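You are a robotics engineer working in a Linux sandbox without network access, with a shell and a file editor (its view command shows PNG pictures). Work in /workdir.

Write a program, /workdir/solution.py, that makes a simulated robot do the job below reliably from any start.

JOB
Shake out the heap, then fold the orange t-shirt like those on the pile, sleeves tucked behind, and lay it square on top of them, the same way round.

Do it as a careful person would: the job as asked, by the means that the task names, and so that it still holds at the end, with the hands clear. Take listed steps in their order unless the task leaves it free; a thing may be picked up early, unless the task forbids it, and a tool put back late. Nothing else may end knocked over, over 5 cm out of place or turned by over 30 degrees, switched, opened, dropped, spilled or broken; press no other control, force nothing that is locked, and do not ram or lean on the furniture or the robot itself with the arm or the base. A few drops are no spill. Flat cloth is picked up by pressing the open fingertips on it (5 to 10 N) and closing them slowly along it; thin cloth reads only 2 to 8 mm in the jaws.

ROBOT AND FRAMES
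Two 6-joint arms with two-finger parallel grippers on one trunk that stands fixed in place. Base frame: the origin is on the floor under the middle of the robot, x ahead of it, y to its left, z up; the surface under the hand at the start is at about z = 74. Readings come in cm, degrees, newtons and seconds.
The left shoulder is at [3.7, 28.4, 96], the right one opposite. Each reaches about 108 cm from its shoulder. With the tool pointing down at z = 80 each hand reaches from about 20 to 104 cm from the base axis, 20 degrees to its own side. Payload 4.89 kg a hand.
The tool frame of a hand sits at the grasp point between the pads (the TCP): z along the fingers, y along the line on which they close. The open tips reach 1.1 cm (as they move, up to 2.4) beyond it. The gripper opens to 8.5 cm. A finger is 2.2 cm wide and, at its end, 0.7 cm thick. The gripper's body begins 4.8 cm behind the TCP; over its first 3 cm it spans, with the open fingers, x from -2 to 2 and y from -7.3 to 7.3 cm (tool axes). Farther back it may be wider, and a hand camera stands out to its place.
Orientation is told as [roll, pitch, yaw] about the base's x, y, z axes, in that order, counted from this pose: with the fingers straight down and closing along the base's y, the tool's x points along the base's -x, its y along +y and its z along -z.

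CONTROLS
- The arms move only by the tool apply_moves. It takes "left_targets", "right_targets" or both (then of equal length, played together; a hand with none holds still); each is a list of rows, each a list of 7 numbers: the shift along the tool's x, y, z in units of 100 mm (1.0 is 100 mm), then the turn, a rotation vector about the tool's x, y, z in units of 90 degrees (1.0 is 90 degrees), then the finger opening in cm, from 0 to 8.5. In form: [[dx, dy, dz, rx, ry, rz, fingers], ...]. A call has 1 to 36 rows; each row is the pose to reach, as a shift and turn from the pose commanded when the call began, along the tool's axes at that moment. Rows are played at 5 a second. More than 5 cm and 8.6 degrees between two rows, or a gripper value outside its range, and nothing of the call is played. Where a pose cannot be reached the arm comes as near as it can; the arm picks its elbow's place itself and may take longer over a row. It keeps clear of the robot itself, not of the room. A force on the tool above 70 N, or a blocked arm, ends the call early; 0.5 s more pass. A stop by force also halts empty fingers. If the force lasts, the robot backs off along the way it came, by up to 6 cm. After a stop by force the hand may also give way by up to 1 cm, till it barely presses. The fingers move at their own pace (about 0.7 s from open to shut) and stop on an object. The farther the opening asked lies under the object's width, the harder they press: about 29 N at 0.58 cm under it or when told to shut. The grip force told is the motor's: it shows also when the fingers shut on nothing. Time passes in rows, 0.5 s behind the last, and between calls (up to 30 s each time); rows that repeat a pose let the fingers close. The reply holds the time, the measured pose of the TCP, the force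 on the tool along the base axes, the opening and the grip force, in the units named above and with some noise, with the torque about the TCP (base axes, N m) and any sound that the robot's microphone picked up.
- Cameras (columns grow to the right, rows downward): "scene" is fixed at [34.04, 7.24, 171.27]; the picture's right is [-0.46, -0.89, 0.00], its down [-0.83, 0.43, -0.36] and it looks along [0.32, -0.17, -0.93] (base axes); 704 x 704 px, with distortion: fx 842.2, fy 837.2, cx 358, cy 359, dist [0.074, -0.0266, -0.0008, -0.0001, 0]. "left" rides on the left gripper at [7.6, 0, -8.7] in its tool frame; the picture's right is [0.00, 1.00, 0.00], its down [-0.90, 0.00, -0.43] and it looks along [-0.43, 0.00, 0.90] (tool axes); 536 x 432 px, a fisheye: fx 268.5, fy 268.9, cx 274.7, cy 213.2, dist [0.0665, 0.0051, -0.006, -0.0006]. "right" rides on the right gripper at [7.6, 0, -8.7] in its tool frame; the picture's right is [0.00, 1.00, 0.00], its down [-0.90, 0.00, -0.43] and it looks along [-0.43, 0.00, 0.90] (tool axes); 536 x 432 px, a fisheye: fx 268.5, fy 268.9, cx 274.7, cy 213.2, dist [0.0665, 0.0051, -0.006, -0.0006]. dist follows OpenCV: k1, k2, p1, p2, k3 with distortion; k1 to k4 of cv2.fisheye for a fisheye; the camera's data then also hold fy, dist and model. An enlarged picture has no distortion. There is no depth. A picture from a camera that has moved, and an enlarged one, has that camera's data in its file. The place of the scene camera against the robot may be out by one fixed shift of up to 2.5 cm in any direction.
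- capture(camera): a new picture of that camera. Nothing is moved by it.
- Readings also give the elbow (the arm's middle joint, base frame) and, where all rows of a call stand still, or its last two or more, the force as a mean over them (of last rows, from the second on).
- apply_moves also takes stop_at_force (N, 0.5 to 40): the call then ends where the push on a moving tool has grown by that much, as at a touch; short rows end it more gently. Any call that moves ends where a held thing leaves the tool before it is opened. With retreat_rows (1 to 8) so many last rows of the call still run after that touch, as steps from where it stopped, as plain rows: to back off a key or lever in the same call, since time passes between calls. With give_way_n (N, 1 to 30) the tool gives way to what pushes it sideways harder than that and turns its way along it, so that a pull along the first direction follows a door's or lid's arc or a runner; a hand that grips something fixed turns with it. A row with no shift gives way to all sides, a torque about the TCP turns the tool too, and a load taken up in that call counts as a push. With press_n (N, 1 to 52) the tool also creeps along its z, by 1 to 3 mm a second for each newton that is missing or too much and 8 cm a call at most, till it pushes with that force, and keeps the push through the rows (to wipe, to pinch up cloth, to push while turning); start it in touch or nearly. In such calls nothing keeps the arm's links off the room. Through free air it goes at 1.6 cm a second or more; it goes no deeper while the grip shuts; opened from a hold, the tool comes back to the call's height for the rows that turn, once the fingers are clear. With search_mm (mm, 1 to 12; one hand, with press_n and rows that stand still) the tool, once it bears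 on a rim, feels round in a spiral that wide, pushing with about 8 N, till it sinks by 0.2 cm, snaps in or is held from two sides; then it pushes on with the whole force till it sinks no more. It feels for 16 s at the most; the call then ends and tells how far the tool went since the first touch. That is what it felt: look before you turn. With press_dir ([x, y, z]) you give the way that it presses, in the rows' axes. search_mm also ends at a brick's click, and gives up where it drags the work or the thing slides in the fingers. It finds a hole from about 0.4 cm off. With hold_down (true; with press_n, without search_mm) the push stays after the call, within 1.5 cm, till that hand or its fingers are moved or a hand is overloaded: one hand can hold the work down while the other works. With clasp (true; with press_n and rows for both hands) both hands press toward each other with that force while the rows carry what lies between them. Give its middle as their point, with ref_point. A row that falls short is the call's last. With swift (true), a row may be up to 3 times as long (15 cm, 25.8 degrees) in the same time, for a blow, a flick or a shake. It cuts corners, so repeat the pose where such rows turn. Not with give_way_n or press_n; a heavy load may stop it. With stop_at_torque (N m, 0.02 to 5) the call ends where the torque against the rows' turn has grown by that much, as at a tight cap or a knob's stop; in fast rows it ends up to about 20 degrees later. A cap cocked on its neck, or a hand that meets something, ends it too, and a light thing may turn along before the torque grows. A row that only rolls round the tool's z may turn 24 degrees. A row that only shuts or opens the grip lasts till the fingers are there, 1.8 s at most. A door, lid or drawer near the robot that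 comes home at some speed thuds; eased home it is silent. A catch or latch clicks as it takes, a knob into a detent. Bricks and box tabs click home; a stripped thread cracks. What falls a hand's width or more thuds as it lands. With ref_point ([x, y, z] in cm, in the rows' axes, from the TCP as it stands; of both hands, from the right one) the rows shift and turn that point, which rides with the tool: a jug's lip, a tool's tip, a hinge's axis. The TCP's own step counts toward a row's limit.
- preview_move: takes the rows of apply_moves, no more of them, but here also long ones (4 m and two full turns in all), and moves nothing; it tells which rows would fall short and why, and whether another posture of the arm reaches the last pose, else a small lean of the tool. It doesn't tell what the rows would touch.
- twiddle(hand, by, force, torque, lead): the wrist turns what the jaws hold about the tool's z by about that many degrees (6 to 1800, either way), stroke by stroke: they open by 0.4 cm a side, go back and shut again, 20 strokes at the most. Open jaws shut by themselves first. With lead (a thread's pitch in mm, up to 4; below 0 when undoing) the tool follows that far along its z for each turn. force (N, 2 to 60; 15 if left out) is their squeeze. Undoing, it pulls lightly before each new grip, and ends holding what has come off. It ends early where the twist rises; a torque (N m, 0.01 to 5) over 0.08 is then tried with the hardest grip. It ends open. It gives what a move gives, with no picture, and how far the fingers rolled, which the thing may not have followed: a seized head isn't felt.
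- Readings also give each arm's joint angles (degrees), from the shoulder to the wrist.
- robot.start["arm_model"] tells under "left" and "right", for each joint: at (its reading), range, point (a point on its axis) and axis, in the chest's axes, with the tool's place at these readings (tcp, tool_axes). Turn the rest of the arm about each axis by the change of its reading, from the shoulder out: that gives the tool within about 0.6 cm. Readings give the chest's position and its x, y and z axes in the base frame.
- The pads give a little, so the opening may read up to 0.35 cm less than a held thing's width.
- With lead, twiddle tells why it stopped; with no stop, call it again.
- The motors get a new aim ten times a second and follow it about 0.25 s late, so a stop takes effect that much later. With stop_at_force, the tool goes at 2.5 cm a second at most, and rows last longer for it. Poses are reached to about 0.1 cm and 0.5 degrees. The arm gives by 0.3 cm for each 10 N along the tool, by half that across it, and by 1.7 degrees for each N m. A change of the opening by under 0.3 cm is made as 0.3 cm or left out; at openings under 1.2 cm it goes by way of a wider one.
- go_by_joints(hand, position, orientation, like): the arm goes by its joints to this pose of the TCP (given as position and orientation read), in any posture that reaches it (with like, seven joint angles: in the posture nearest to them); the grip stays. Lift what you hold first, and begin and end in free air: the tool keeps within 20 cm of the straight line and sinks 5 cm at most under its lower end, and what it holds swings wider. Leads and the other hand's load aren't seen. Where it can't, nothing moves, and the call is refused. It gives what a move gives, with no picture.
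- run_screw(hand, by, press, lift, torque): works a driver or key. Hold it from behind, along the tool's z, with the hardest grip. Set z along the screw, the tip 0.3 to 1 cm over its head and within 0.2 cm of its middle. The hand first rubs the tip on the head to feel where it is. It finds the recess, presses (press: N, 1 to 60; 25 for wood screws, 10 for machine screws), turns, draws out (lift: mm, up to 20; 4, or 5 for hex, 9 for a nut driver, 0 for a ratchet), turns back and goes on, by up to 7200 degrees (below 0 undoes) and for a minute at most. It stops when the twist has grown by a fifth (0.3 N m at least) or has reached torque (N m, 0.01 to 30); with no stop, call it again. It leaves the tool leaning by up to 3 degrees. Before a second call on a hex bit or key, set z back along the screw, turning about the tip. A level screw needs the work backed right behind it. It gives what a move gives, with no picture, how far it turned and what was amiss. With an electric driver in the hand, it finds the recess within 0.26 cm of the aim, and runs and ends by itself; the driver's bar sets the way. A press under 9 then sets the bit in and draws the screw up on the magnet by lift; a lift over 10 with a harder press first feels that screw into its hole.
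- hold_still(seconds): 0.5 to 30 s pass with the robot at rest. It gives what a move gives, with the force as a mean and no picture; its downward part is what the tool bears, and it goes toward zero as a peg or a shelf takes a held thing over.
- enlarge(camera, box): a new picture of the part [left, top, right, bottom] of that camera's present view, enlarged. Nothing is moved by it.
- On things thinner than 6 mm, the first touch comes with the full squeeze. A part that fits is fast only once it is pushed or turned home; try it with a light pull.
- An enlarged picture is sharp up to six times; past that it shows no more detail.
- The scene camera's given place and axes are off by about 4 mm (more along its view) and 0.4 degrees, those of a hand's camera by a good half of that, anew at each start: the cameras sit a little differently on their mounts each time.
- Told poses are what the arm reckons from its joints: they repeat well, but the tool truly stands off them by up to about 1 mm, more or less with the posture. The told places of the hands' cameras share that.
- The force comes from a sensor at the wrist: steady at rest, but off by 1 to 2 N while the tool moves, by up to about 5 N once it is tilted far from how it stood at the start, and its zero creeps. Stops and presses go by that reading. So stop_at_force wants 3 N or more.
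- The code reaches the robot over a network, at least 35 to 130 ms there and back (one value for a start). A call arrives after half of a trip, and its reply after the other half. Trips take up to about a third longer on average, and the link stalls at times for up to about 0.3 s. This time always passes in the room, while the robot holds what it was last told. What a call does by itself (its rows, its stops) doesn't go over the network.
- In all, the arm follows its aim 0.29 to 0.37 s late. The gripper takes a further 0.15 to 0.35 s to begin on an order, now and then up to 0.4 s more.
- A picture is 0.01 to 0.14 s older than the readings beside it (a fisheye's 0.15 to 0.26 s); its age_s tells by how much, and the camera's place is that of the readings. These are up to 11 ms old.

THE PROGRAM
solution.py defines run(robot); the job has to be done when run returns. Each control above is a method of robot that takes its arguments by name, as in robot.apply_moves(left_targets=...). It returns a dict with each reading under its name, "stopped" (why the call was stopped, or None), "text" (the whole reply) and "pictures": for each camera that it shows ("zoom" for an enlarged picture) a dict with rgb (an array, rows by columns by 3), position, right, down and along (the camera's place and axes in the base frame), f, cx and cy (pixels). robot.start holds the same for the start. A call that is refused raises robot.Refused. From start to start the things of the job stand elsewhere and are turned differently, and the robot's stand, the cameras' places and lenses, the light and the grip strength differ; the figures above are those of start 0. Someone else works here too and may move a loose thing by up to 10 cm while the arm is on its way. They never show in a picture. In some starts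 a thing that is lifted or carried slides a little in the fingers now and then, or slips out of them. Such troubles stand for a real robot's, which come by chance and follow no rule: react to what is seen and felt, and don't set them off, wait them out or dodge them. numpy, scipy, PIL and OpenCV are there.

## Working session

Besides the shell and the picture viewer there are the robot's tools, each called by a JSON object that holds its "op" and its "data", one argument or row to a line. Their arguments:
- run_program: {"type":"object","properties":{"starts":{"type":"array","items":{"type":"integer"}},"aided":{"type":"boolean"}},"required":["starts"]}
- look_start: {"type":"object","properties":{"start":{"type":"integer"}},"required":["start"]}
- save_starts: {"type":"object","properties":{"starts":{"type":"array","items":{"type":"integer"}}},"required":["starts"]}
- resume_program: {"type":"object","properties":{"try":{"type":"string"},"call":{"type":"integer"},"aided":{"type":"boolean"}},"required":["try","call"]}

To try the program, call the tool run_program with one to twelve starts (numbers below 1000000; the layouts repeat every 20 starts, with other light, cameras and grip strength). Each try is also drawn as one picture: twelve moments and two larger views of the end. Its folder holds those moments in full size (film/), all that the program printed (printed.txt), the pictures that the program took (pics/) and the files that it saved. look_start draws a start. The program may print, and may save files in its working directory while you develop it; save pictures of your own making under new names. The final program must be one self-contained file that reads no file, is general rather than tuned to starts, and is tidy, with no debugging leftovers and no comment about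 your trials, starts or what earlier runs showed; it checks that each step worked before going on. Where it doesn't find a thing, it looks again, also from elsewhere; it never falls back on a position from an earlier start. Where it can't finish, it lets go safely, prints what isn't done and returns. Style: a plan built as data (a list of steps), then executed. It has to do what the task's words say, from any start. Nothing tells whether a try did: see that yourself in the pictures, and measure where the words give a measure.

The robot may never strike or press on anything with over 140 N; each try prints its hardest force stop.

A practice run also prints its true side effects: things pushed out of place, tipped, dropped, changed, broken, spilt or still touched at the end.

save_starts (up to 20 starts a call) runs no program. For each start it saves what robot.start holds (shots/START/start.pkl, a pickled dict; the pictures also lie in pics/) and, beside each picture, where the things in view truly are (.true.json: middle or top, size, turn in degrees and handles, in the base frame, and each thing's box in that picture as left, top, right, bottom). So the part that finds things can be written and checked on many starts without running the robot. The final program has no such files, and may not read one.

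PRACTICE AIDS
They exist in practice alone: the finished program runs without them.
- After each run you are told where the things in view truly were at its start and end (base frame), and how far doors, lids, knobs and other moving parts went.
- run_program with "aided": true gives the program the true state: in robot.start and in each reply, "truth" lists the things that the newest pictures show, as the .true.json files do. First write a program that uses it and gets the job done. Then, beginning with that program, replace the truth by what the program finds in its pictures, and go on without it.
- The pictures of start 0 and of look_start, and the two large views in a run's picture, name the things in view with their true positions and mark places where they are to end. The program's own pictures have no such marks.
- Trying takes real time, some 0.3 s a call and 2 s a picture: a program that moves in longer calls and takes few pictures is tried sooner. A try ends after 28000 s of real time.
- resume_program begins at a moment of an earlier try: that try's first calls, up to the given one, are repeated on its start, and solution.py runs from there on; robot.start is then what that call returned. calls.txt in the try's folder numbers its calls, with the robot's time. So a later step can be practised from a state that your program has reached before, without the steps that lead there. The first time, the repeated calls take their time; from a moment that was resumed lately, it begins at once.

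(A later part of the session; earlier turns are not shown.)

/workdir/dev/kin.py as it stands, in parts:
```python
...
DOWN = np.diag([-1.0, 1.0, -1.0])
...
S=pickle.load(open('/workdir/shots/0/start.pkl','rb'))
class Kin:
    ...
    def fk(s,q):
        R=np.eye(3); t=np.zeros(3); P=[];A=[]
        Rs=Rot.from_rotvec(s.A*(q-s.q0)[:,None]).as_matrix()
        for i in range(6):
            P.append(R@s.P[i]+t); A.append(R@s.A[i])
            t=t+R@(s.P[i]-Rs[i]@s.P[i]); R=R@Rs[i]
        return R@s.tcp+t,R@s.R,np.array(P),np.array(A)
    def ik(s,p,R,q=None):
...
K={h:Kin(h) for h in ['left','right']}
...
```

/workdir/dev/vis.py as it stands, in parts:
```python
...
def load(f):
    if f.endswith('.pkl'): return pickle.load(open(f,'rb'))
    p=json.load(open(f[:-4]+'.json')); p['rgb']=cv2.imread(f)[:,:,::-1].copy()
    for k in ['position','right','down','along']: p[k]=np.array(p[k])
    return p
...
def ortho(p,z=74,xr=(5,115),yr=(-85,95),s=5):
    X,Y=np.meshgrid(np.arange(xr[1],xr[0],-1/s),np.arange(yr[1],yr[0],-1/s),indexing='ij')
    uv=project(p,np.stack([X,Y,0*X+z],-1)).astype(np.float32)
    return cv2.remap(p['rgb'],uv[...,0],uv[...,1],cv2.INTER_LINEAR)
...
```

View /workdir/dev/m.png

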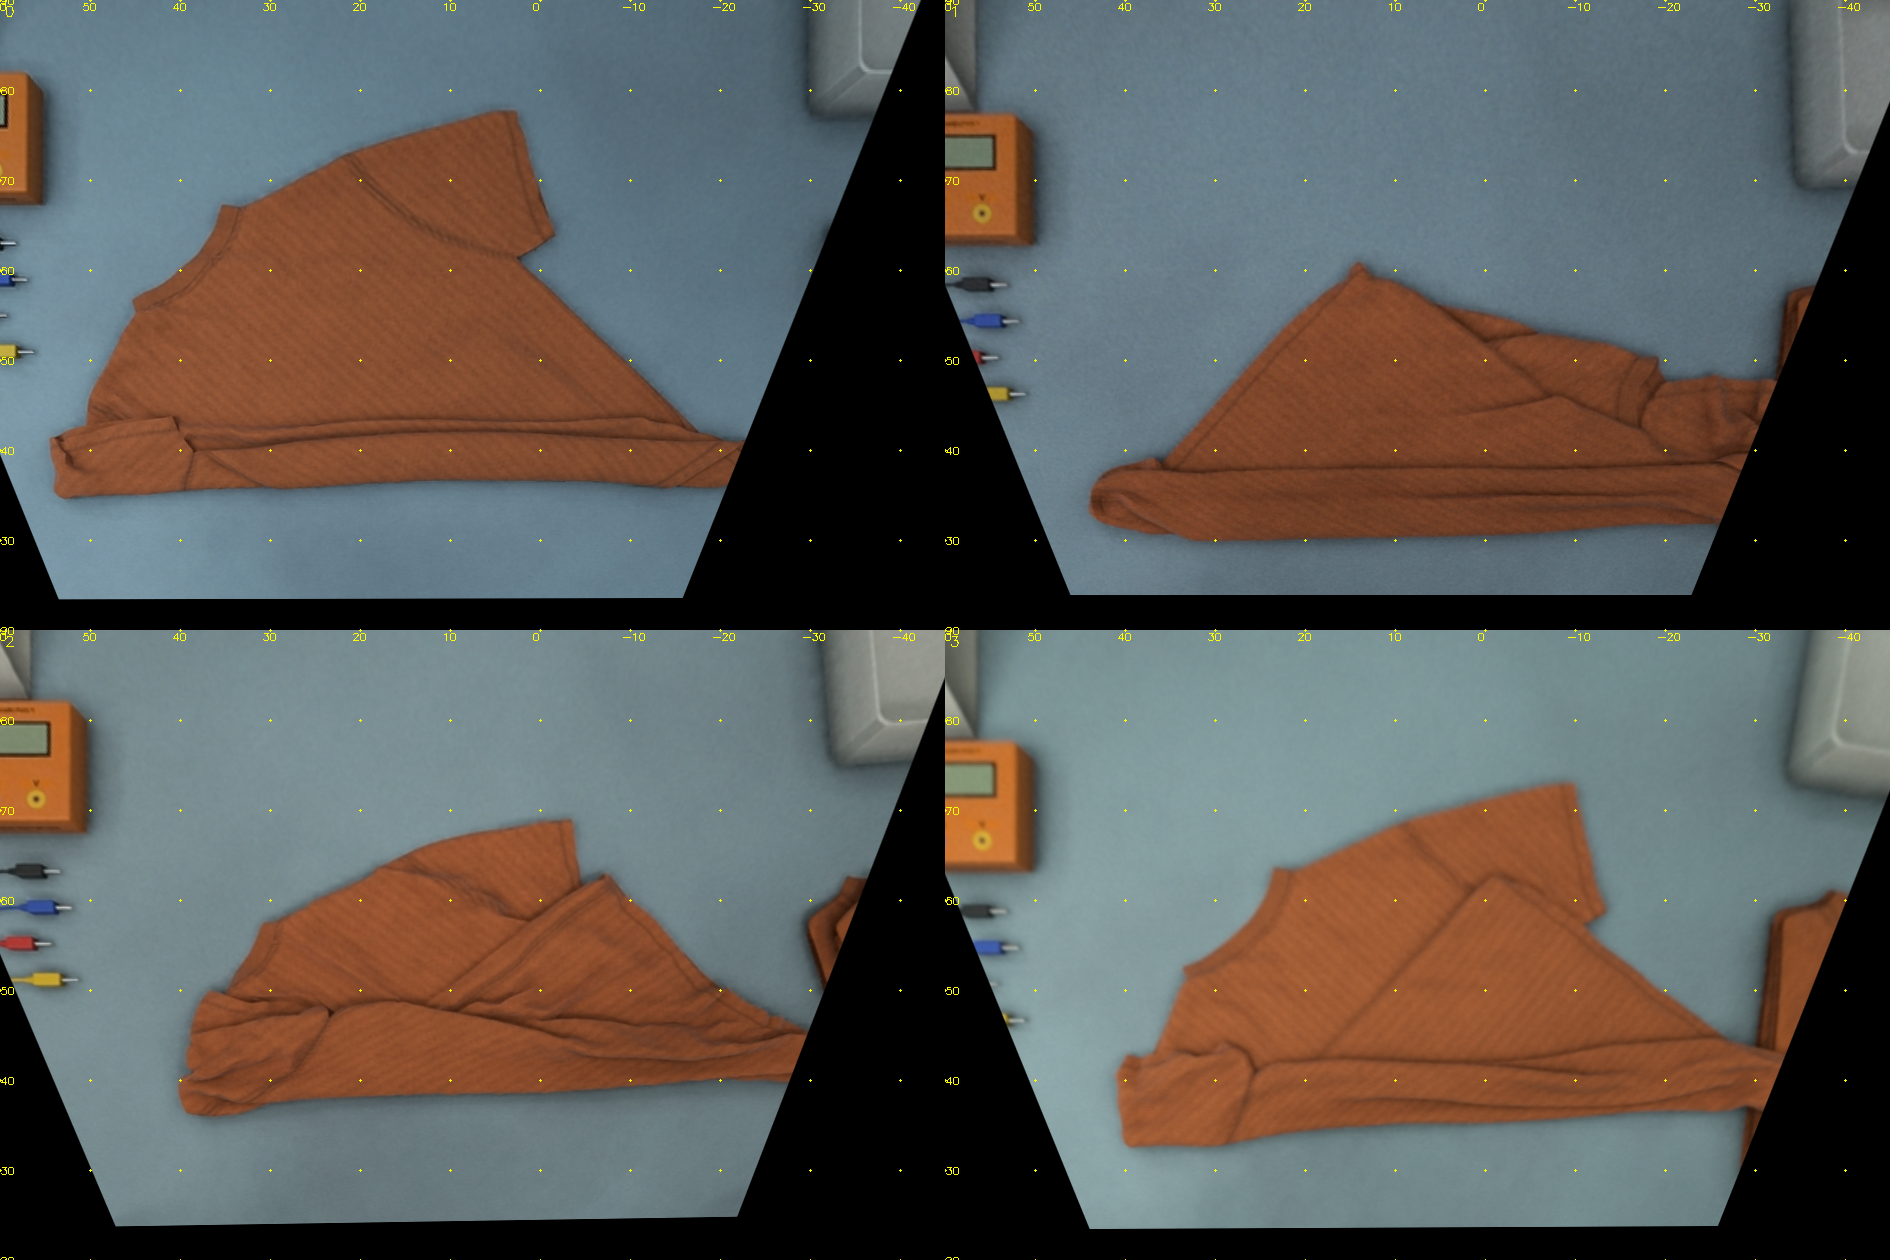

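View /workdir/dev/m2.png

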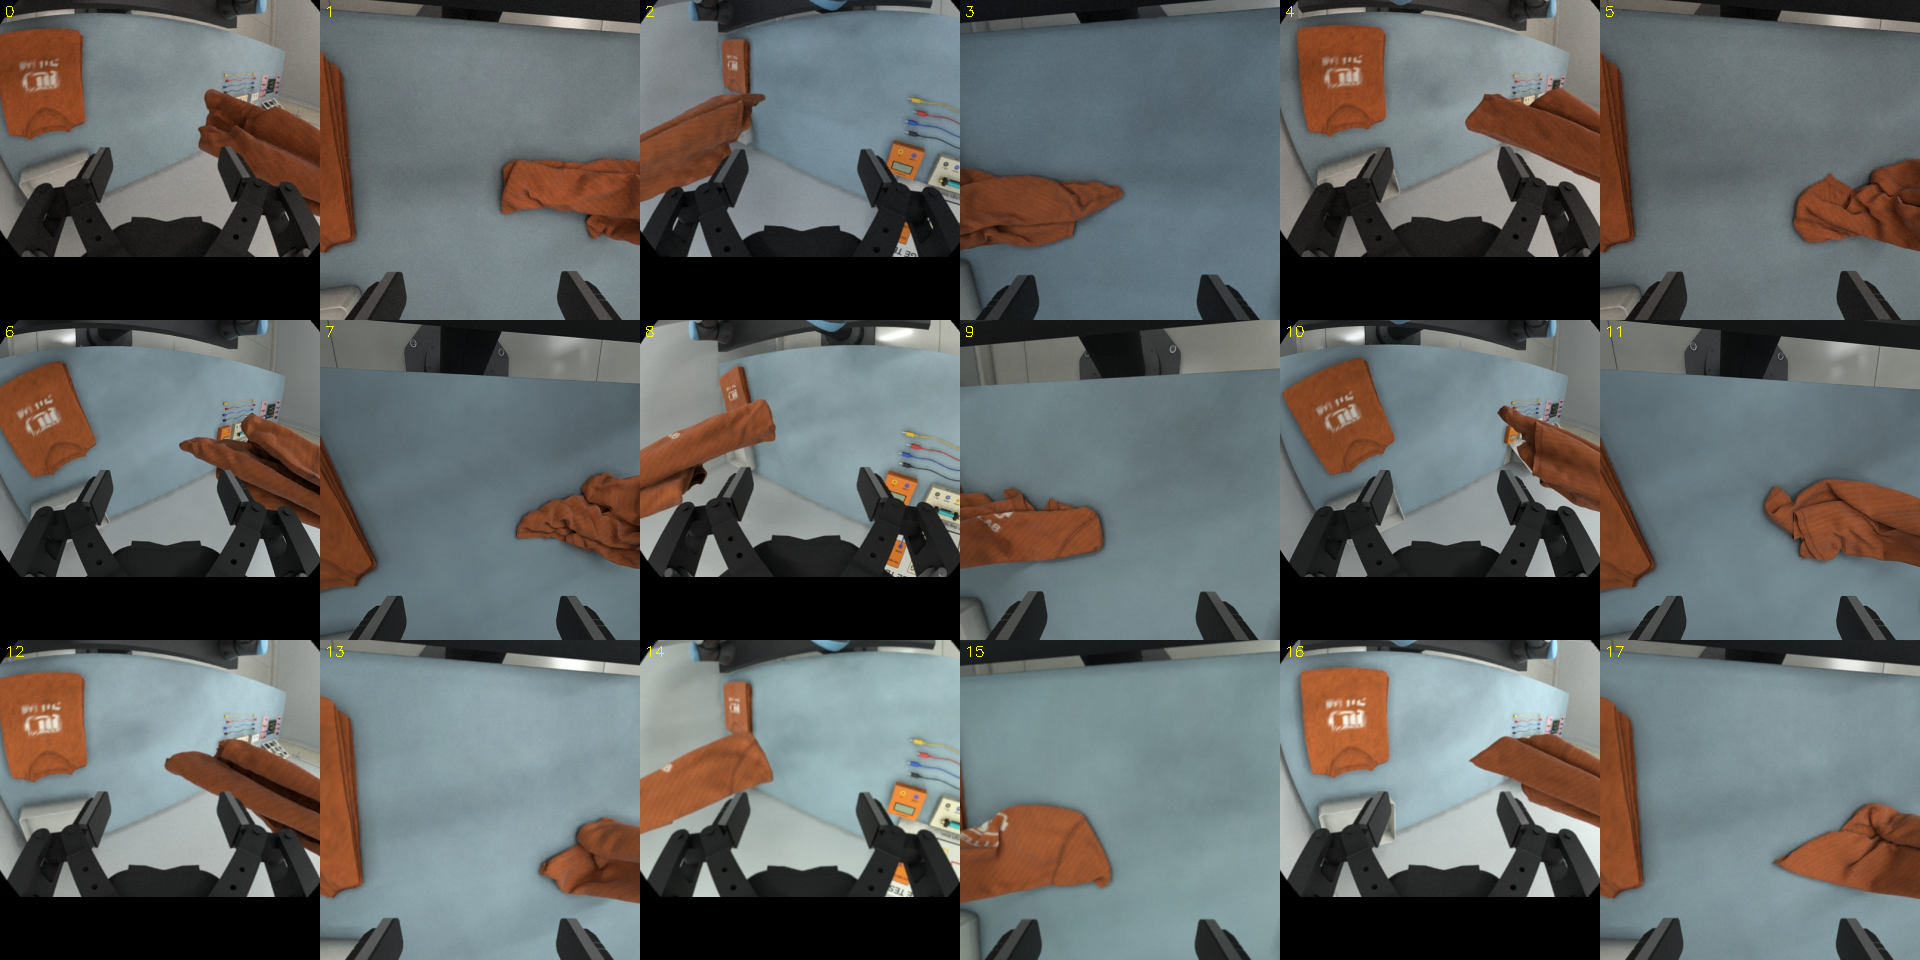

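```bash
cd /workdir/dev; python3 -c "
from vis import *; from mont import mont
kw=dict(xr=(20,90),yr=(-45,60),s=10)
for s in [0,8]:
    im=ortho(load(f'../runs/004_start{s}/s22.pkl'),z=74.4,**kw).astype(np.float32)
    r=(im[...,0]-im[...,2])/(im.sum(-1)+20)
    print(np.percentile(r[r>0.2],[5,50,95]),np.percentile(r[(r<0.1)&(im.sum(-1)>0)],[5,50,95]))
    m=(r>0.14).astype(np.uint8)
    c=max(cv2.findContours(m,cv2.RETR_EXTERNAL,cv2.CHAIN_APPROX_NONE)[0],key=len)
    a=cv2.approxPolyDP(c,3.5,True)[:,0]
    P=np.stack([90-a[:,1]/10,60-a[:,0]/10],-1)
    # stripe direction
    g=im[...,0]; x0,y0=(55,22) if s==0 else (57,15)
    i,j=int((90-x0)*10),int((60-y0)*10); w=g[i-64:i+64,j-64:j+64]; w=(w-cv2.GaussianBlur(w,(0,0),6))*np.outer(np.hanning(128),np.hanning(128))
    F=np.abs(np.fft.fftshift(np.fft.fft2(w,(2048,2048)))); k=np.array(np.unravel_index(F.argmax(),F.shape))-1024
    print('period',204.8/np.linalg.norm(k),k)
    u=-k/np.linalg.norm(k); u*=np.sign(u[0]); v=np.array([u[1],-u[0]])
    neck=np.array([61.7,38.8]) if s==0 else np.array([57,27])
    print(np.stack([(P-neck)@u,(P-neck)@v],-1).round(1).tolist())
"
```

```text
[0.27127659 0.29927006 0.31200001] [-0.10559006 -0.09876543 -0.06181818]
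period 1.246142362893107 [-123  109]
[[25.1, 59.7], [23.7, 58.1], [22.4, 55.3], [23.5, 27.7], [24.2, 27.5], [27.7, 28.6], [28.5, 28.3], [35.4, 16.4], [33.8, 14.7], [19.2, 5.5], [8.1, 1.3], [6.3, -0.8], [4.2, 0.2], [0.4, 0.8], [-4.3, 0.1], [-7.9, -1.3], [-8.8, -0.1], [-18.1, 1.9], [-21.7, 4.0], [-25.6, 2.1], [-27.7, 4.9], [-29.5, 6.2], [-29.5, 7.3], [-1.9, 35.4], [11.5, 50.7], [15.5, 56.4], [19.6, 60.9], [20.5, 61.4]]
[0.29927006 0.33123028 0.35782064] [-0.06490385 -0.05925926  0.00564972]
period 1.2472511128977721 [-121  111]
[[47.8, 47.1], [46.8, 45.4], [44.7, 45.0], [40.9, 42.7], [39.4, 43.2], [28.9, 50.7], [28.0, 50.2], [27.0, 48.2], [25.9, 38.4], [25.5, 28.4], [26.0, 27.9], [27.9, 28.4], [28.8, 28.0], [29.9, 25.5], [36.2, 16.3], [31.4, 12.3], [21.5, 6.0], [8.8, 0.5], [7.2, -1.5], [4.4, -0.2], [1.3, 0.3], [-4.5, -0.3], [-7.6, -1.5], [-8.4, -0.4], [-16.7, 2.3], [-18.2, 1.8], [-19.0, 0.5], [-21.4, 0.9], [-26.2, 6.4], [-26.2, 7.4], [-19.5, 14.5], [-8.3, 23.5], [5.0, 37.3], [15.2, 46.6], [20.5, 52.6], [23.0, 54.4], [18.0, 58.5]]
```

```bash
cd /workdir; cat > dev/core.py <<'E'
from dataclasses import dataclass, field

import cv2
import numpy as np
from scipy import ndimage
from scipy.spatial import cKDTree
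from scipy.spatial.transform import Rotation

HANDS = ("left", "right")
SIDE = {"left": 1, "right": -1}
OTHER = {"left": "right", "right": "left"}
TOOL_DOWN = np.diag([-1.0, 1.0, -1.0])
WIDE_OPEN = 8.5
EMPTY_JAWS = 0.1


class Setback(Exception):
    """A step did not have its effect."""


def unit(v):
    v = np.asarray(v, float)
    return v / (np.linalg.norm(v, axis=-1, keepdims=True) + 1e-9)


def bearing(v):
    return float(np.degrees(np.arctan2(v[1], v[0])))


def toward(angle):
    return np.array([np.cos(np.radians(angle)), np.sin(np.radians(angle))])


def wrap(angle, period=360.0):
    return (angle + period / 2) % period - period / 2


def at(xy, z):
    return np.array([xy[0], xy[1], z], float)


@dataclass
class Room:
    """The table: its height, its edges, and the free stretch between the pile and other things."""
    top: float = 74.0
    near: float = 15.0
    far: float = 110.0
    wall: float = -60.0
    right: float = -60.0
    left: float = 60.0

    @property
    def middle(self):
        return np.array([self.near + self.far, self.right + self.left]) / 2


def tip_length(opening):
    """How far the fingertips reach beyond the TCP at this opening."""
    return 2.4 - 5.715 * (1 - np.sqrt(1 - ((opening / 2 - 0.55) / 5.715) ** 2))


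def tool_axes(yaw, lean):
    """Axes of a tool turned by yaw, then leaned (degrees along base x, y) away from straight down."""
    lean = np.atleast_2d(lean).astype(float)
    turn = Rotation.from_rotvec(np.c_[lean[:, 1], -lean[:, 0], 0 * lean[:, 0]], degrees=True)
    return (turn * Rotation.from_euler("z", yaw, degrees=True)).as_matrix() @ TOOL_DOWN


@dataclass
class Pose:
    """Place of the fingertips, tool axes and finger opening."""
    tip: np.ndarray
    axes: np.ndarray
    opening: float

    @property
    def tcp(self):
        return self.tip - tip_length(self.opening) * self.axes[:, 2]

    def moved(self, shift=(0, 0, 0), opening=None):
        return Pose(self.tip + shift, self.axes, self.opening if opening is None else opening)


LEANS = np.array([(x, y) for x in range(-100, 101, 4) for y in range(-100, 101, 4) if np.hypot(x, y) <= 100], float)


class Arms:
    """Both arms, moved by fingertip poses in the base frame."""
    STRETCH = (20.0, 80.0)
    SIDE_OFFSET, WRIST_LINK, HAND_LENGTH = 13.4, 10.0, 26.5

    def __init__(self, robot, room):
        self.robot, self.room, self.state = robot, room, robot.start
        chest = np.array(robot.start["chest position"])
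        model = robot.start.get("arm_model")
        self.base = {h: chest + (model[h]["point"][0] if model else [6, 42 * SIDE[h], 0]) for h in HANDS}
        self.grip = {h: min(self.opening(h), WIDE_OPEN) if self.opening(h) > 2 else 0.0 for h in HANDS}
        self.yaw = {h: self.state[h + "_orientation"][2] for h in HANDS}

    def opening(self, hand):
        return self.state[hand + "_opening"]

    def force(self, hand):
        return np.array(self.state[hand + "_wrist_force"])

    def pose(self, hand):
        axes = Rotation.from_euler("xyz", self.state[hand + "_orientation"], degrees=True).as_matrix() @ TOOL_DOWN
        tip = self.state[hand + "_position"] + tip_length(self.grip[hand]) * axes[:, 2]
        return Pose(tip, axes, self.grip[hand])

    def wrist(self, hand, tip, axes):
        """For each of the tool axes: the wrist's centre, the forearm's end, and the arm plane's normal."""
        centre = tip - self.HAND_LENGTH * axes[:, :, 2]
        out = centre[:, :2] - self.base[hand][:2]
        offset = np.arcsin(np.minimum(self.SIDE_OFFSET / np.linalg.norm(out, axis=1), 1))
        azimuth = np.arctan2(out[:, 1], out[:, 0]) + SIDE[hand] * offset
        normal = np.c_[-np.sin(azimuth), np.cos(azimuth), 0 * azimuth]
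        forearm = centre - self.WRIST_LINK * unit(np.cross(axes[:, :, 2], normal)) + SIDE[hand] * self.SIDE_OFFSET * normal
        return centre, forearm, normal

    def strain(self, hand, tip, axes):
        """By how much (cm) each of the tool axes is out of reach or too near a wall or the table."""
        room = self.room
        centre, forearm, normal = self.wrist(hand, tip, axes)
        stretch = np.linalg.norm(forearm - self.base[hand], axis=1)
        excess = [stretch - self.STRETCH[1], self.STRETCH[0] - stretch,
                  24 - np.linalg.norm((centre - self.base[hand])[:, :2], axis=1),
                  30 * (np.abs((normal * axes[:, :, 2]).sum(1)) - 0.87)]
        bodies = [(forearm, 7.0), (centre, 7.0), (tip + axes @ (7.6, 0, -11.5), 3.5),
                  (tip + axes @ (0, 5, -7.5), 3.2), (tip + axes @ (0, -5, -7.5), 3.2)]
        for point, radius in bodies:
            excess += [room.wall + radius - point[:, 1], point[:, 0] + radius - room.far, room.top + radius - point[:, 2]]
        return np.maximum(excess, 0).sum(0)

    def azimuth(self, hand, tip):
        normal = self.wrist(hand, np.asarray(tip, float), TOOL_DOWN[None])[2][0]
        return bearing(normal) - 90

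    def reach(self, hand, tip, yaw=None, opening=None, lean=(0, 0), leans=LEANS):
        """A pose with the fingertips there, leaning off the wished lean no more than reach and walls demand."""
        tip = np.asarray(tip, float)
        azimuth = self.azimuth(hand, tip)
        self.yaw[hand] = np.clip(self.yaw[hand] if yaw is None else yaw, azimuth - 150, azimuth + 150)
        axes = tool_axes(self.yaw[hand], leans)
        best = np.argmin(np.linalg.norm(leans - lean, axis=1) + 100 * self.strain(hand, tip, axes))
        return Pose(tip, axes[best], self.grip[hand] if opening is None else opening)

    def play(self, rows, **options):
        """Play equally long lists of poses, one pose a row. Returns why it stopped, if it did."""
        for first in range(0, len(next(iter(rows.values()))), 36):
            targets = {}
            for hand, poses in rows.items():
                now, part = self.pose(hand), poses[first:first + 36]
                targets[hand + "_targets"] = [
                    [*(now.axes.T @ (p.tcp - now.tcp) / 10).tolist(),
                     *(Rotation.from_matrix(now.axes.T @ p.axes).as_rotvec(degrees=True) / 90).tolist(),
                     float(p.opening)] for p in part]
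                self.grip[hand] = part[-1].opening
            self.state = self.robot.apply_moves(**targets, **options)
            if self.state["stopped"]:
                break
        return self.state["stopped"]

    def move(self, ways, step=4.8, turn=8.2, **options):
        """Take the hands through their lists of poses, in step with each other."""
        here = {h: self.pose(h) for h in ways}
        rows = {h: [] for h in ways}
        for k in range(max(map(len, ways.values()))):
            goal = {h: way[min(k, len(way) - 1)] for h, way in ways.items()}
            spin = {h: Rotation.from_matrix(here[h].axes.T @ goal[h].axes).as_rotvec(degrees=True) for h in ways}
            count = max(1, *(int(np.ceil(max(np.linalg.norm(goal[h].tcp - here[h].tcp) / step,
                                             np.linalg.norm(spin[h]) / turn))) for h in ways))
            for h in ways:
                for s in np.arange(1, count + 1) / count:
                    axes = here[h].axes @ Rotation.from_rotvec(s * spin[h], degrees=True).as_matrix()
                    opening = (1 - s) * here[h].opening + s * goal[h].opening
                    tcp = (1 - s) * here[h].tcp + s * goal[h].tcp
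                    rows[h].append(Pose(tcp + tip_length(opening) * axes[:, 2], axes, min(opening, WIDE_OPEN)))
            here = goal
        stopped = self.play(rows, **options)
        if stopped and "stop_at_force" not in options:
            raise Setback(stopped)
        return stopped

    def swing(self, start, goal, yaws, opening=None):
        """Ways that take both hands from start to goal, turning about their middle so that they stay apart."""
        def describe(tips):
            across = tips["left"] - tips["right"]
            return np.r_[(tips["left"] + tips["right"]) / 2, wrap(bearing(across) - 90), np.linalg.norm(across[:2]), across[2]]
        first, last, yaw0 = describe(start), describe(goal), dict(self.yaw)
        count = int(abs(last[3] - first[3]) // 25) + 1
        ways = {h: [] for h in HANDS}
        for s in np.arange(1, count + 1) / count:
            now = (1 - s) * first + s * last
            across = at(now[4] * toward(now[3] + 90), now[5])
            for h in HANDS:
                ways[h].append(self.reach(h, now[:3] + SIDE[h] * across / 2, (1 - s) * yaw0[h] + s * yaws[h], opening))
        return ways

    def tips(self):
        return {h: self.pose(h).tip for h in HANDS}


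def project(picture, points):
    """Pixels at which a picture shows these points of the base frame."""
    rays = np.asarray(points, float) - picture["position"]
    x, y, z = (rays @ picture[axis] for axis in ("right", "down", "along"))
    if picture.get("model") == "fisheye":
        radius = np.hypot(x, y) + 1e-9
        angle = np.minimum(np.arctan2(radius, z), 1.4)
        scale = angle * np.polyval([*picture["dist"][::-1], 1], angle ** 2) / radius
    else:
        scale = 1 / np.maximum(z, 1e-3)
    return np.stack([picture["f"] * x * scale + picture["cx"],
                     picture.get("fy", picture["f"]) * y * scale + picture["cy"]], -1)


CELL = 0.25
GRID = np.stack(np.meshgrid(np.arange(8, 115, CELL), np.arange(-90, 80, CELL), indexing="ij"), -1)


def top_view(picture, height):
    """The picture laid onto a level plane, one pixel per cell of GRID; black where it shows nothing."""
    pixels = project(picture, np.dstack([GRID, np.full(GRID.shape[:2], height)])).astype(np.float32)
    view = cv2.remap(picture["rgb"], pixels[..., 0], pixels[..., 1], cv2.INTER_LINEAR, borderMode=cv2.BORDER_REPLICATE)
    rows, columns = picture["rgb"].shape[:2]
    view[((pixels < 0) | (pixels > (columns - 1, rows - 1))).any(-1)] = 0
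    return view


def warmth(view):
    """Red over blue, whatever the brightness."""
    view = cv2.GaussianBlur(view.astype(np.float32), (0, 0), 0.7)
    return (view[..., 0] - view[..., 2]) / (view.sum(-1) + 20)


def is_orange(view):
    return warmth(view) > 0.14


def grown(mask, by):
    """A mask grown (or, below zero, shrunk) by so many cm."""
    if by < 0:
        return ~grown(~mask, -by)
    return cv2.distanceTransform((~mask).astype(np.uint8), cv2.DIST_L2, 5) <= by / CELL


def largest(mask):
    labels, count = ndimage.label(mask)
    return labels == 1 + np.argmax(np.bincount(labels.ravel())[1:]) if count else mask
E
cat > dev/hooks.py <<'E'

import time as _time, pickle as _pickle
class _Spy:
    def __init__(self, robot):
        self._r = robot; self.start = robot.start; self.Refused = robot.Refused; self.n = 0; self.clock = robot.start['clock']; self.truth = robot.start.get('truth')
    def shirt(self):
        return next((t for t in (self.truth or []) if t['name'] == 'orange t-shirt'), None)
    def __getattr__(self, name):
        f = getattr(self._r, name)
        def call(**kw):
            t = _time.time(); r = f(**kw); self.n += 1
            if r.get('truth') and any(t['name'] == 'orange t-shirt' for t in r['truth']): self.truth = r['truth']
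            if name == 'apply_moves':
                hs = [h for h in ('left', 'right') if h + '_targets' in kw]
                print('   #%d rows %d t %.1f +%.1f real %.0f' % (self.n, len(kw[hs[0] + '_targets']), r['clock'], r['clock'] - self.clock, _time.time() - t),
                      *['%s %s %s o%.2f F%s' % (h[0].upper(), np.round(r[h + '_position'], 1).tolist(), np.round(r[h + '_orientation']).astype(int).tolist(), r[h + '_opening'], r[h + '_wrist_force']) for h in hs],
                      {k: v for k, v in kw.items() if 'targets' not in k} or '', r['stopped'] or '',
                      *[l for l in r['text'].split('\n') if not l.startswith(('left_', 'right_', 'chest', 'clock', 'left joints', 'right joints', 'stopped', 'stops so'))])
            elif name == 'capture' and kw['camera'] == 'left' and self.shirt():
                s = self.shirt(); print('   #%d truth' % self.n, s['own_corners'], s['neck'], s['lies_open'], s['top_z'])
            self.clock = r.get('clock', self.clock)
            return r
        return call
_run = run
def run(robot):
    try:
        _run(_Spy(robot))
    finally:
        print('.' * 10 + '\n' + (' ' * 199 + '\n') * 14)
E
cat > dev/e3.py <<'E'

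class Job:
    def __init__(self, robot):
        self.robot = robot
        T = {t['name']: t for t in robot.start['truth']}
        hc = np.array(T['orange t-shirt']['centre'][:2])
        near = 17 + 5 * round((hc[0] - 54) / 5); wall = -62 - 5 * round((-8 - hc[1]) / 5)
        p = T['folded orange t-shirt']; a = np.radians(p['yaw'] + 90)
        right = p['centre'][1] + 14.3 * np.cos(a) + 18.6 * abs(np.sin(a)) + 1
        self.room = Room(74.0, near, near + 80, wall, right, wall + 117)
        self.arms = Arms(robot, self.room)
        self.k = 0
        print(self.room)
    def look(self, name):
        arms, room = self.arms, self.room
        arms.move(arms.swing(arms.tips(), {h: at((42, 18 * SIDE[h]), 143) for h in HANDS}, {h: 0 for h in HANDS}, WIDE_OPEN))
        arms.move({h: [arms.reach(h, at((42, 18 * SIDE[h]), 143), 0, lean=(8, 0))] for h in HANDS})
        pics = {h: self.robot.capture(camera=h)['pictures'][h] for h in HANDS}
        views = {h: top_view(pics[h], room.top + 0.4) for h in HANDS}
        zone = (GRID[..., 1] > room.right) & ((GRID[..., 1] < room.left - 1) | (GRID[..., 0] < room.near + 25))
        m = largest(is_orange(views['left']) & grown(is_orange(views['right']), 1) & zone)
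        px = project(pics['left'], np.c_[GRID[m], np.full(m.sum(), room.top)])
        box = [*np.maximum(px.min(0) - 18, 0), *np.minimum(px.max(0) + 18, (535, 431))]
        pics['zoom'] = self.robot.enlarge(camera='left', box=[int(b) for b in box])['pictures']['zoom']
        self.k += 1
        _pickle.dump(dict(pics=pics, truth=self.robot.truth, room=room.__dict__, call=self.robot.n), open('look%02d_%s.pkl' % (self.k, name), 'wb'))
        print('LOOK', self.k, name, 'call', self.robot.n, 'area', m.sum() / 16)
        self.P = GRID[m]
        t = self.robot.shirt(); self.C = np.array(t['own_corners'])[:, :2]; self.N = np.array(t['neck'])[:2]
    def grasp_pose(self, h, xy, closing, width, slack=35, later=0):
        arms = self.arms; tip = at(xy, self.room.top + 0.5); az = arms.azimuth(h, tip)
        best = None
        for d in np.linspace(-slack, slack, 7):
            yaw = az - later / 2 + wrap(closing - 90 + d - az + later / 2, 180)
            leans = np.arange(-44, 45, 4)[:, None] * toward(yaw)
            axes = tool_axes(yaw, leans)
            cost = np.linalg.norm(leans, axis=1) + 100 * arms.strain(h, tip, axes) + 0.5 * abs(d)
            if best is None or cost.min() < best[0]: best = (cost.min(), yaw, Pose(tip, axes[cost.argmin()], width))
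        return best[1:]
    def pinch(self, spots, width=5.0, slack=35, later=0):
        arms = self.arms
        g = {h: self.grasp_pose(h, xy, c, width, slack, later) for h, (xy, c) in spots.items()}
        goal = {h: g[h][1].tip + (0, 0, 12) if h in g else at((36, 34 * SIDE[h]), 135) for h in HANDS}
        ways = arms.swing(arms.tips(), goal, {h: g[h][0] if h in g else 0 for h in HANDS}, width)
        for h in g: ways[h] += [g[h][1].moved((0, 0, 5)), g[h][1].moved((0, 0, 1.5)), g[h][1]]
        arms.move(ways)
        ws = [width, *np.linspace(width, 0, 6)[1:], 0, 0]
        arms.play({h: [g[h][1].moved(at(0.08 * (-1) ** i * toward(g[h][0]), -0.3), w) for i, w in enumerate(ws)] for h in g}, press_n=7)
        for h in g:
            if arms.opening(h) < EMPTY_JAWS: print('MISSED', h)
    def shake(self, hands, depth=12):
        self.arms.play({h: [self.arms.pose(h).moved((0, 0, -depth * k)) for k in [1, 1, 0, 0] * 2] for h in hands}, swift=True)
    def corner(self, tip, inset=2.0):
        tip = self.P[np.argmin(np.linalg.norm(self.P - tip, axis=1))]
        d = unit(tip - self.P[np.linalg.norm(self.P - tip, axis=1) < 6].mean(0))
        return tip - inset * d, bearing(d)
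    def letgo(self, pose, w=5):
        return [pose.moved(opening=w), pose.moved((0, 0, 10), w)]
    def drag(self, tip, inset=2.0, width=5):
        arms, room = self.arms, self.room
        h = 'left' if tip[1] > 0 else 'right'; s = SIDE[h]
        self.pinch({h: self.corner(tip, inset)}, width)
        half = (room.left - room.right) / 2
        a = np.array([room.near + 16, room.middle[1] + s * (half - 12)]); b = np.array([room.near + 60, room.middle[1] - s * (half - 12)])
        b = arms.base[h][:2] + unit(b - arms.base[h][:2]) * min(102, np.linalg.norm(b - arms.base[h][:2]))
        arms.move({h: [arms.pose(h).moved((0, 0, 14)), arms.reach(h, at(a, room.top + 92), -30 * s)]})
        self.shake([h])
        ways = [arms.reach(h, at(a, room.top + 78)), arms.reach(h, at(b, room.top + 2.5), -40 * s)]
        arms.move({h: ways + self.letgo(ways[-1])})
        self.released = b
    def spread(self, spots, hang, start_x, end_x, y, stretch=0, stagger=0):
        arms, room = self.arms, self.room
        spots = sorted(spots, key=lambda s: -s[0][1]); d = spots[0][0] - spots[1][0]
        al = wrap(bearing(d) - 90); span = np.linalg.norm(d)
        self.pinch(dict(zip(HANDS, spots)), later=-al)
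        span = np.sqrt((span - 2) ** 2 - stagger ** 2)
        yaws = {h: arms.yaw[h] - al for h in HANDS}
        up = {h: [arms.pose(h).moved((0, 0, 9))] for h in HANDS}
        ways = arms.swing({h: up[h][0].tip for h in HANDS}, {h: at((start_x, y + SIDE[h] * span / 2), room.top + hang + 8 + SIDE[h] * stagger / 2) for h in HANDS}, yaws)
        arms.move({h: up[h] + ways[h] for h in HANDS})
        if stretch:
            arms.move({h: [arms.pose(h).moved((0, SIDE[h] * stretch / 2, 0))] for h in HANDS}, step=0.5, stop_at_force=3)
        self.shake(HANDS, 8)
        self.robot.capture(camera='left'); self.robot.capture(camera='scene')
        sg = np.sign(end_x - start_x)
        ways = {h: [arms.pose(h).moved((0, 0, -6)), arms.reach(h, at((end_x + sg * SIDE[h] * stagger / 2, arms.pose(h).tip[1]), room.top + 1.5))] for h in HANDS}
        arms.move({h: w + self.letgo(w[-1]) for h, w in ways.items()})
    def frame(self):
        hem = self.C[:2].mean(0); v = unit(hem - self.N); u = np.array([-v[1], v[0]])
        print('frame: len', np.linalg.norm(hem - self.N), 'hem', np.linalg.norm(self.C[0] - self.C[1]), 'span', np.linalg.norm(self.C[2] - self.C[3]))
        return self.N, u, v
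    def arc(self, goals, leans=None):
        arms, room = self.arms, self.room
        ways = {}
        for h, b in goals.items():
            a = arms.pose(h).tip[:2]; D = np.linalg.norm(b - a)
            ways[h] = [arms.reach(h, at(a + s * (b - a), room.top + 2 + 0.36 * D * np.sin(np.pi * s)), lean=s * np.array(leans[h]) if leans else (0, 0)) for s in np.linspace(0, 1, 9)[1:]]
            ways[h] += self.letgo(ways[h][-1], 4)
        arms.move(ways)

def run(robot):
    j = Job(robot); room, arms = j.room, j.arms
    variant = VARIANT.get(round(robot.start['left_position'][0], 2), 0)
    j.look('heap')
    j.drag(j.P[np.argmax(np.linalg.norm(j.P - j.P.mean(0), axis=1))], 2.5, 6); j.look('drag')
    j.drag(j.P[np.argmax(np.linalg.norm(j.P - j.released, axis=1))]); j.look('drag')
    e0 = j.P[np.argmax(np.linalg.norm(j.P - j.released, axis=1))]; e1 = j.P[np.argmax(np.linalg.norm(j.P - e0, axis=1))]
    j.spread([j.corner(e0), j.corner(e1)], 44, room.near + 58, room.near + 10, room.right + 44, stretch=22); j.look('diag')
    apex = int(np.argmax(j.C[:, 0]))
    def tipof(i):
        if i < 2: return j.corner(j.C[i])
        near = j.P[np.linalg.norm(j.P - j.C[i], axis=1) < 4]
        return j.corner(near[np.argmax(np.linalg.norm(near - j.P.mean(0), axis=1))])
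    ym = room.middle[1]
    if variant == 0:
        if apex >= 2:
            j.spread([tipof(2), tipof(3)], 52, room.near + 8, room.near + 64, ym, stretch=20); j.look('sleeves')
        else:
            j.spread([tipof(0), tipof(1)], 63, room.near + 5, room.near + 72, ym, stretch=12); j.look('hem')
        j.spread([tipof(0), tipof(1)], 63, room.near + 5, room.near + 72, ym - 3, stretch=6); j.look('hem')
        o, u, v = j.frame()
        def mirror(p): s = (p - o) @ u; return p + u * (np.sign(s) * 27.5 - 2 * s)
        for i in (2, 3):
            sp = tipof(i); h = 'left' if sp[0][1] > o[1] else 'right'
            j.pinch({h: sp}); j.arc({h: mirror(sp[0])}); j.look('sleevefold')
        sp = dict(zip(HANDS, sorted([tipof(0), tipof(1)], key=lambda s: -s[0][1])))
        j.pinch(sp); j.arc({h: o + 61.5 * v + SIDE[h] * 5.5 * u * np.sign(u[1]) for h in HANDS}, {h: (0, -24 * SIDE[h]) for h in HANDS}); j.look('hemfold')
    else:
        pr = [0, 3] if apex in (0, 3) else [1, 2]
        for k in range(2):
            a, b = tipof(pr[0]), tipof(pr[1]); sl = 1 if b[0][1] > a[0][1] else -1
            j.spread([a, b], 63, room.near + 4, room.near + 68, ym - 8 * sl, stretch=8, stagger=12 * sl); j.look('side')
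            pr = [1 - pr[0], 5 - pr[1]]
        o, u, v = j.frame()
        def mirror(p): s = (p - o) @ u; return p + u * (np.sign(s) * 27.5 - 2 * s)
        for pr in ([0, 3], [1, 2]):
            sp = dict(zip(HANDS, sorted([tipof(i) for i in pr], key=lambda s: -s[0][1])))
            j.pinch(sp); j.arc({h: mirror(sp[h][0]) for h in HANDS}); j.look('sidefold')
    o = j.N
    sp = {h: (o + 4.2 * v + SIDE[h] * 11.5 * u, bearing(v)) for h in HANDS}
    al = wrap(bearing(v)); j.pinch(sp, 6, 10, -al)
    yaws = {h: arms.yaw[h] - al for h in HANDS}
    x0 = room.near + 20
    def both(x, z): return {h: at((x, SIDE[h] * 11.5), room.top + z) for h in HANDS}
    mid = {h: at(arms.pose(h).tip[:2] + 20 * v, room.top + 32) for h in HANDS}
    w1 = arms.swing(arms.tips(), mid, dict(arms.yaw)); w2 = arms.swing(mid, both(x0 + 30, 63), yaws)
    arms.move({h: w1[h] + w2[h] for h in HANDS})
    robot.capture(camera='left'); robot.capture(camera='scene')
    ways = {h: [arms.reach(h, both(*p)[h]) for p in [(x0, 32), (x0 + 15, 22), (x0 + 31.5, 2)]] for h in HANDS}
    arms.move({h: w + j.letgo(w[-1]) for h, w in ways.items()}, step=3.5)
    j.look('final')
E
python3 - <<'E'
import pickle
v={round(pickle.load(open(f'/workdir/shots/{i}/start.pkl','rb'))['left_position'][0],2):i%2 for i in range(20)}
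open('/workdir/dev/var.py','w').write('\nVARIANT=%r\n'%v); print(len(v))
E
cat > dev/fake.py <<'E'
"""Kinematic stand-in for the robot, to catch crashes and check clearances before a real try."""
import numpy as np, pickle, json, sys
from scipy.spatial.transform import Rotation as Rot
sys.path.insert(0,'/workdir/dev')
from kin import K, DOWN
def segdist(a,b,c,d):
    s=np.linspace(0,1,12)[:,None]; A=a+s*(b-a); B=c+s*(d-c)
    return np.linalg.norm(A[:,None]-B[None],axis=-1).min()
def caps(h,q):
    p,R,P,A=K[h].fk(q); n=(P[1]-P[0])/np.linalg.norm(P[1]-P[0]); W=p-24.2*R[:,2]
    e=P[2]+n*13.1
    return [('sh',P[0],P[1]+2*n,6.5),('upper',P[1],e,5.5),('elb',P[2],e+2*n,6.2),('fore',P[2],P[3],4.7),('w1',P[3],P[4],4.2),('w2',P[4]+(P[4]-W)*.2,W,4.2),('w3',W-2*R[:,2],p-8*R[:,2],4.2),
      ('body',p+R@[0,-5,-5.5],p+R@[0,5,-5.5],2.3),('fing',p-4*R[:,2],p+1*R[:,2],1.4),('cam',p+R@[4,0,-10],p+R@[8,0,-10],2.5)]
class Fake:
    class Refused(Exception): pass
    def __init__(s,i,wall=None):
        s.start=pickle.load(open(f'/workdir/shots/{i}/start.pkl','rb'))
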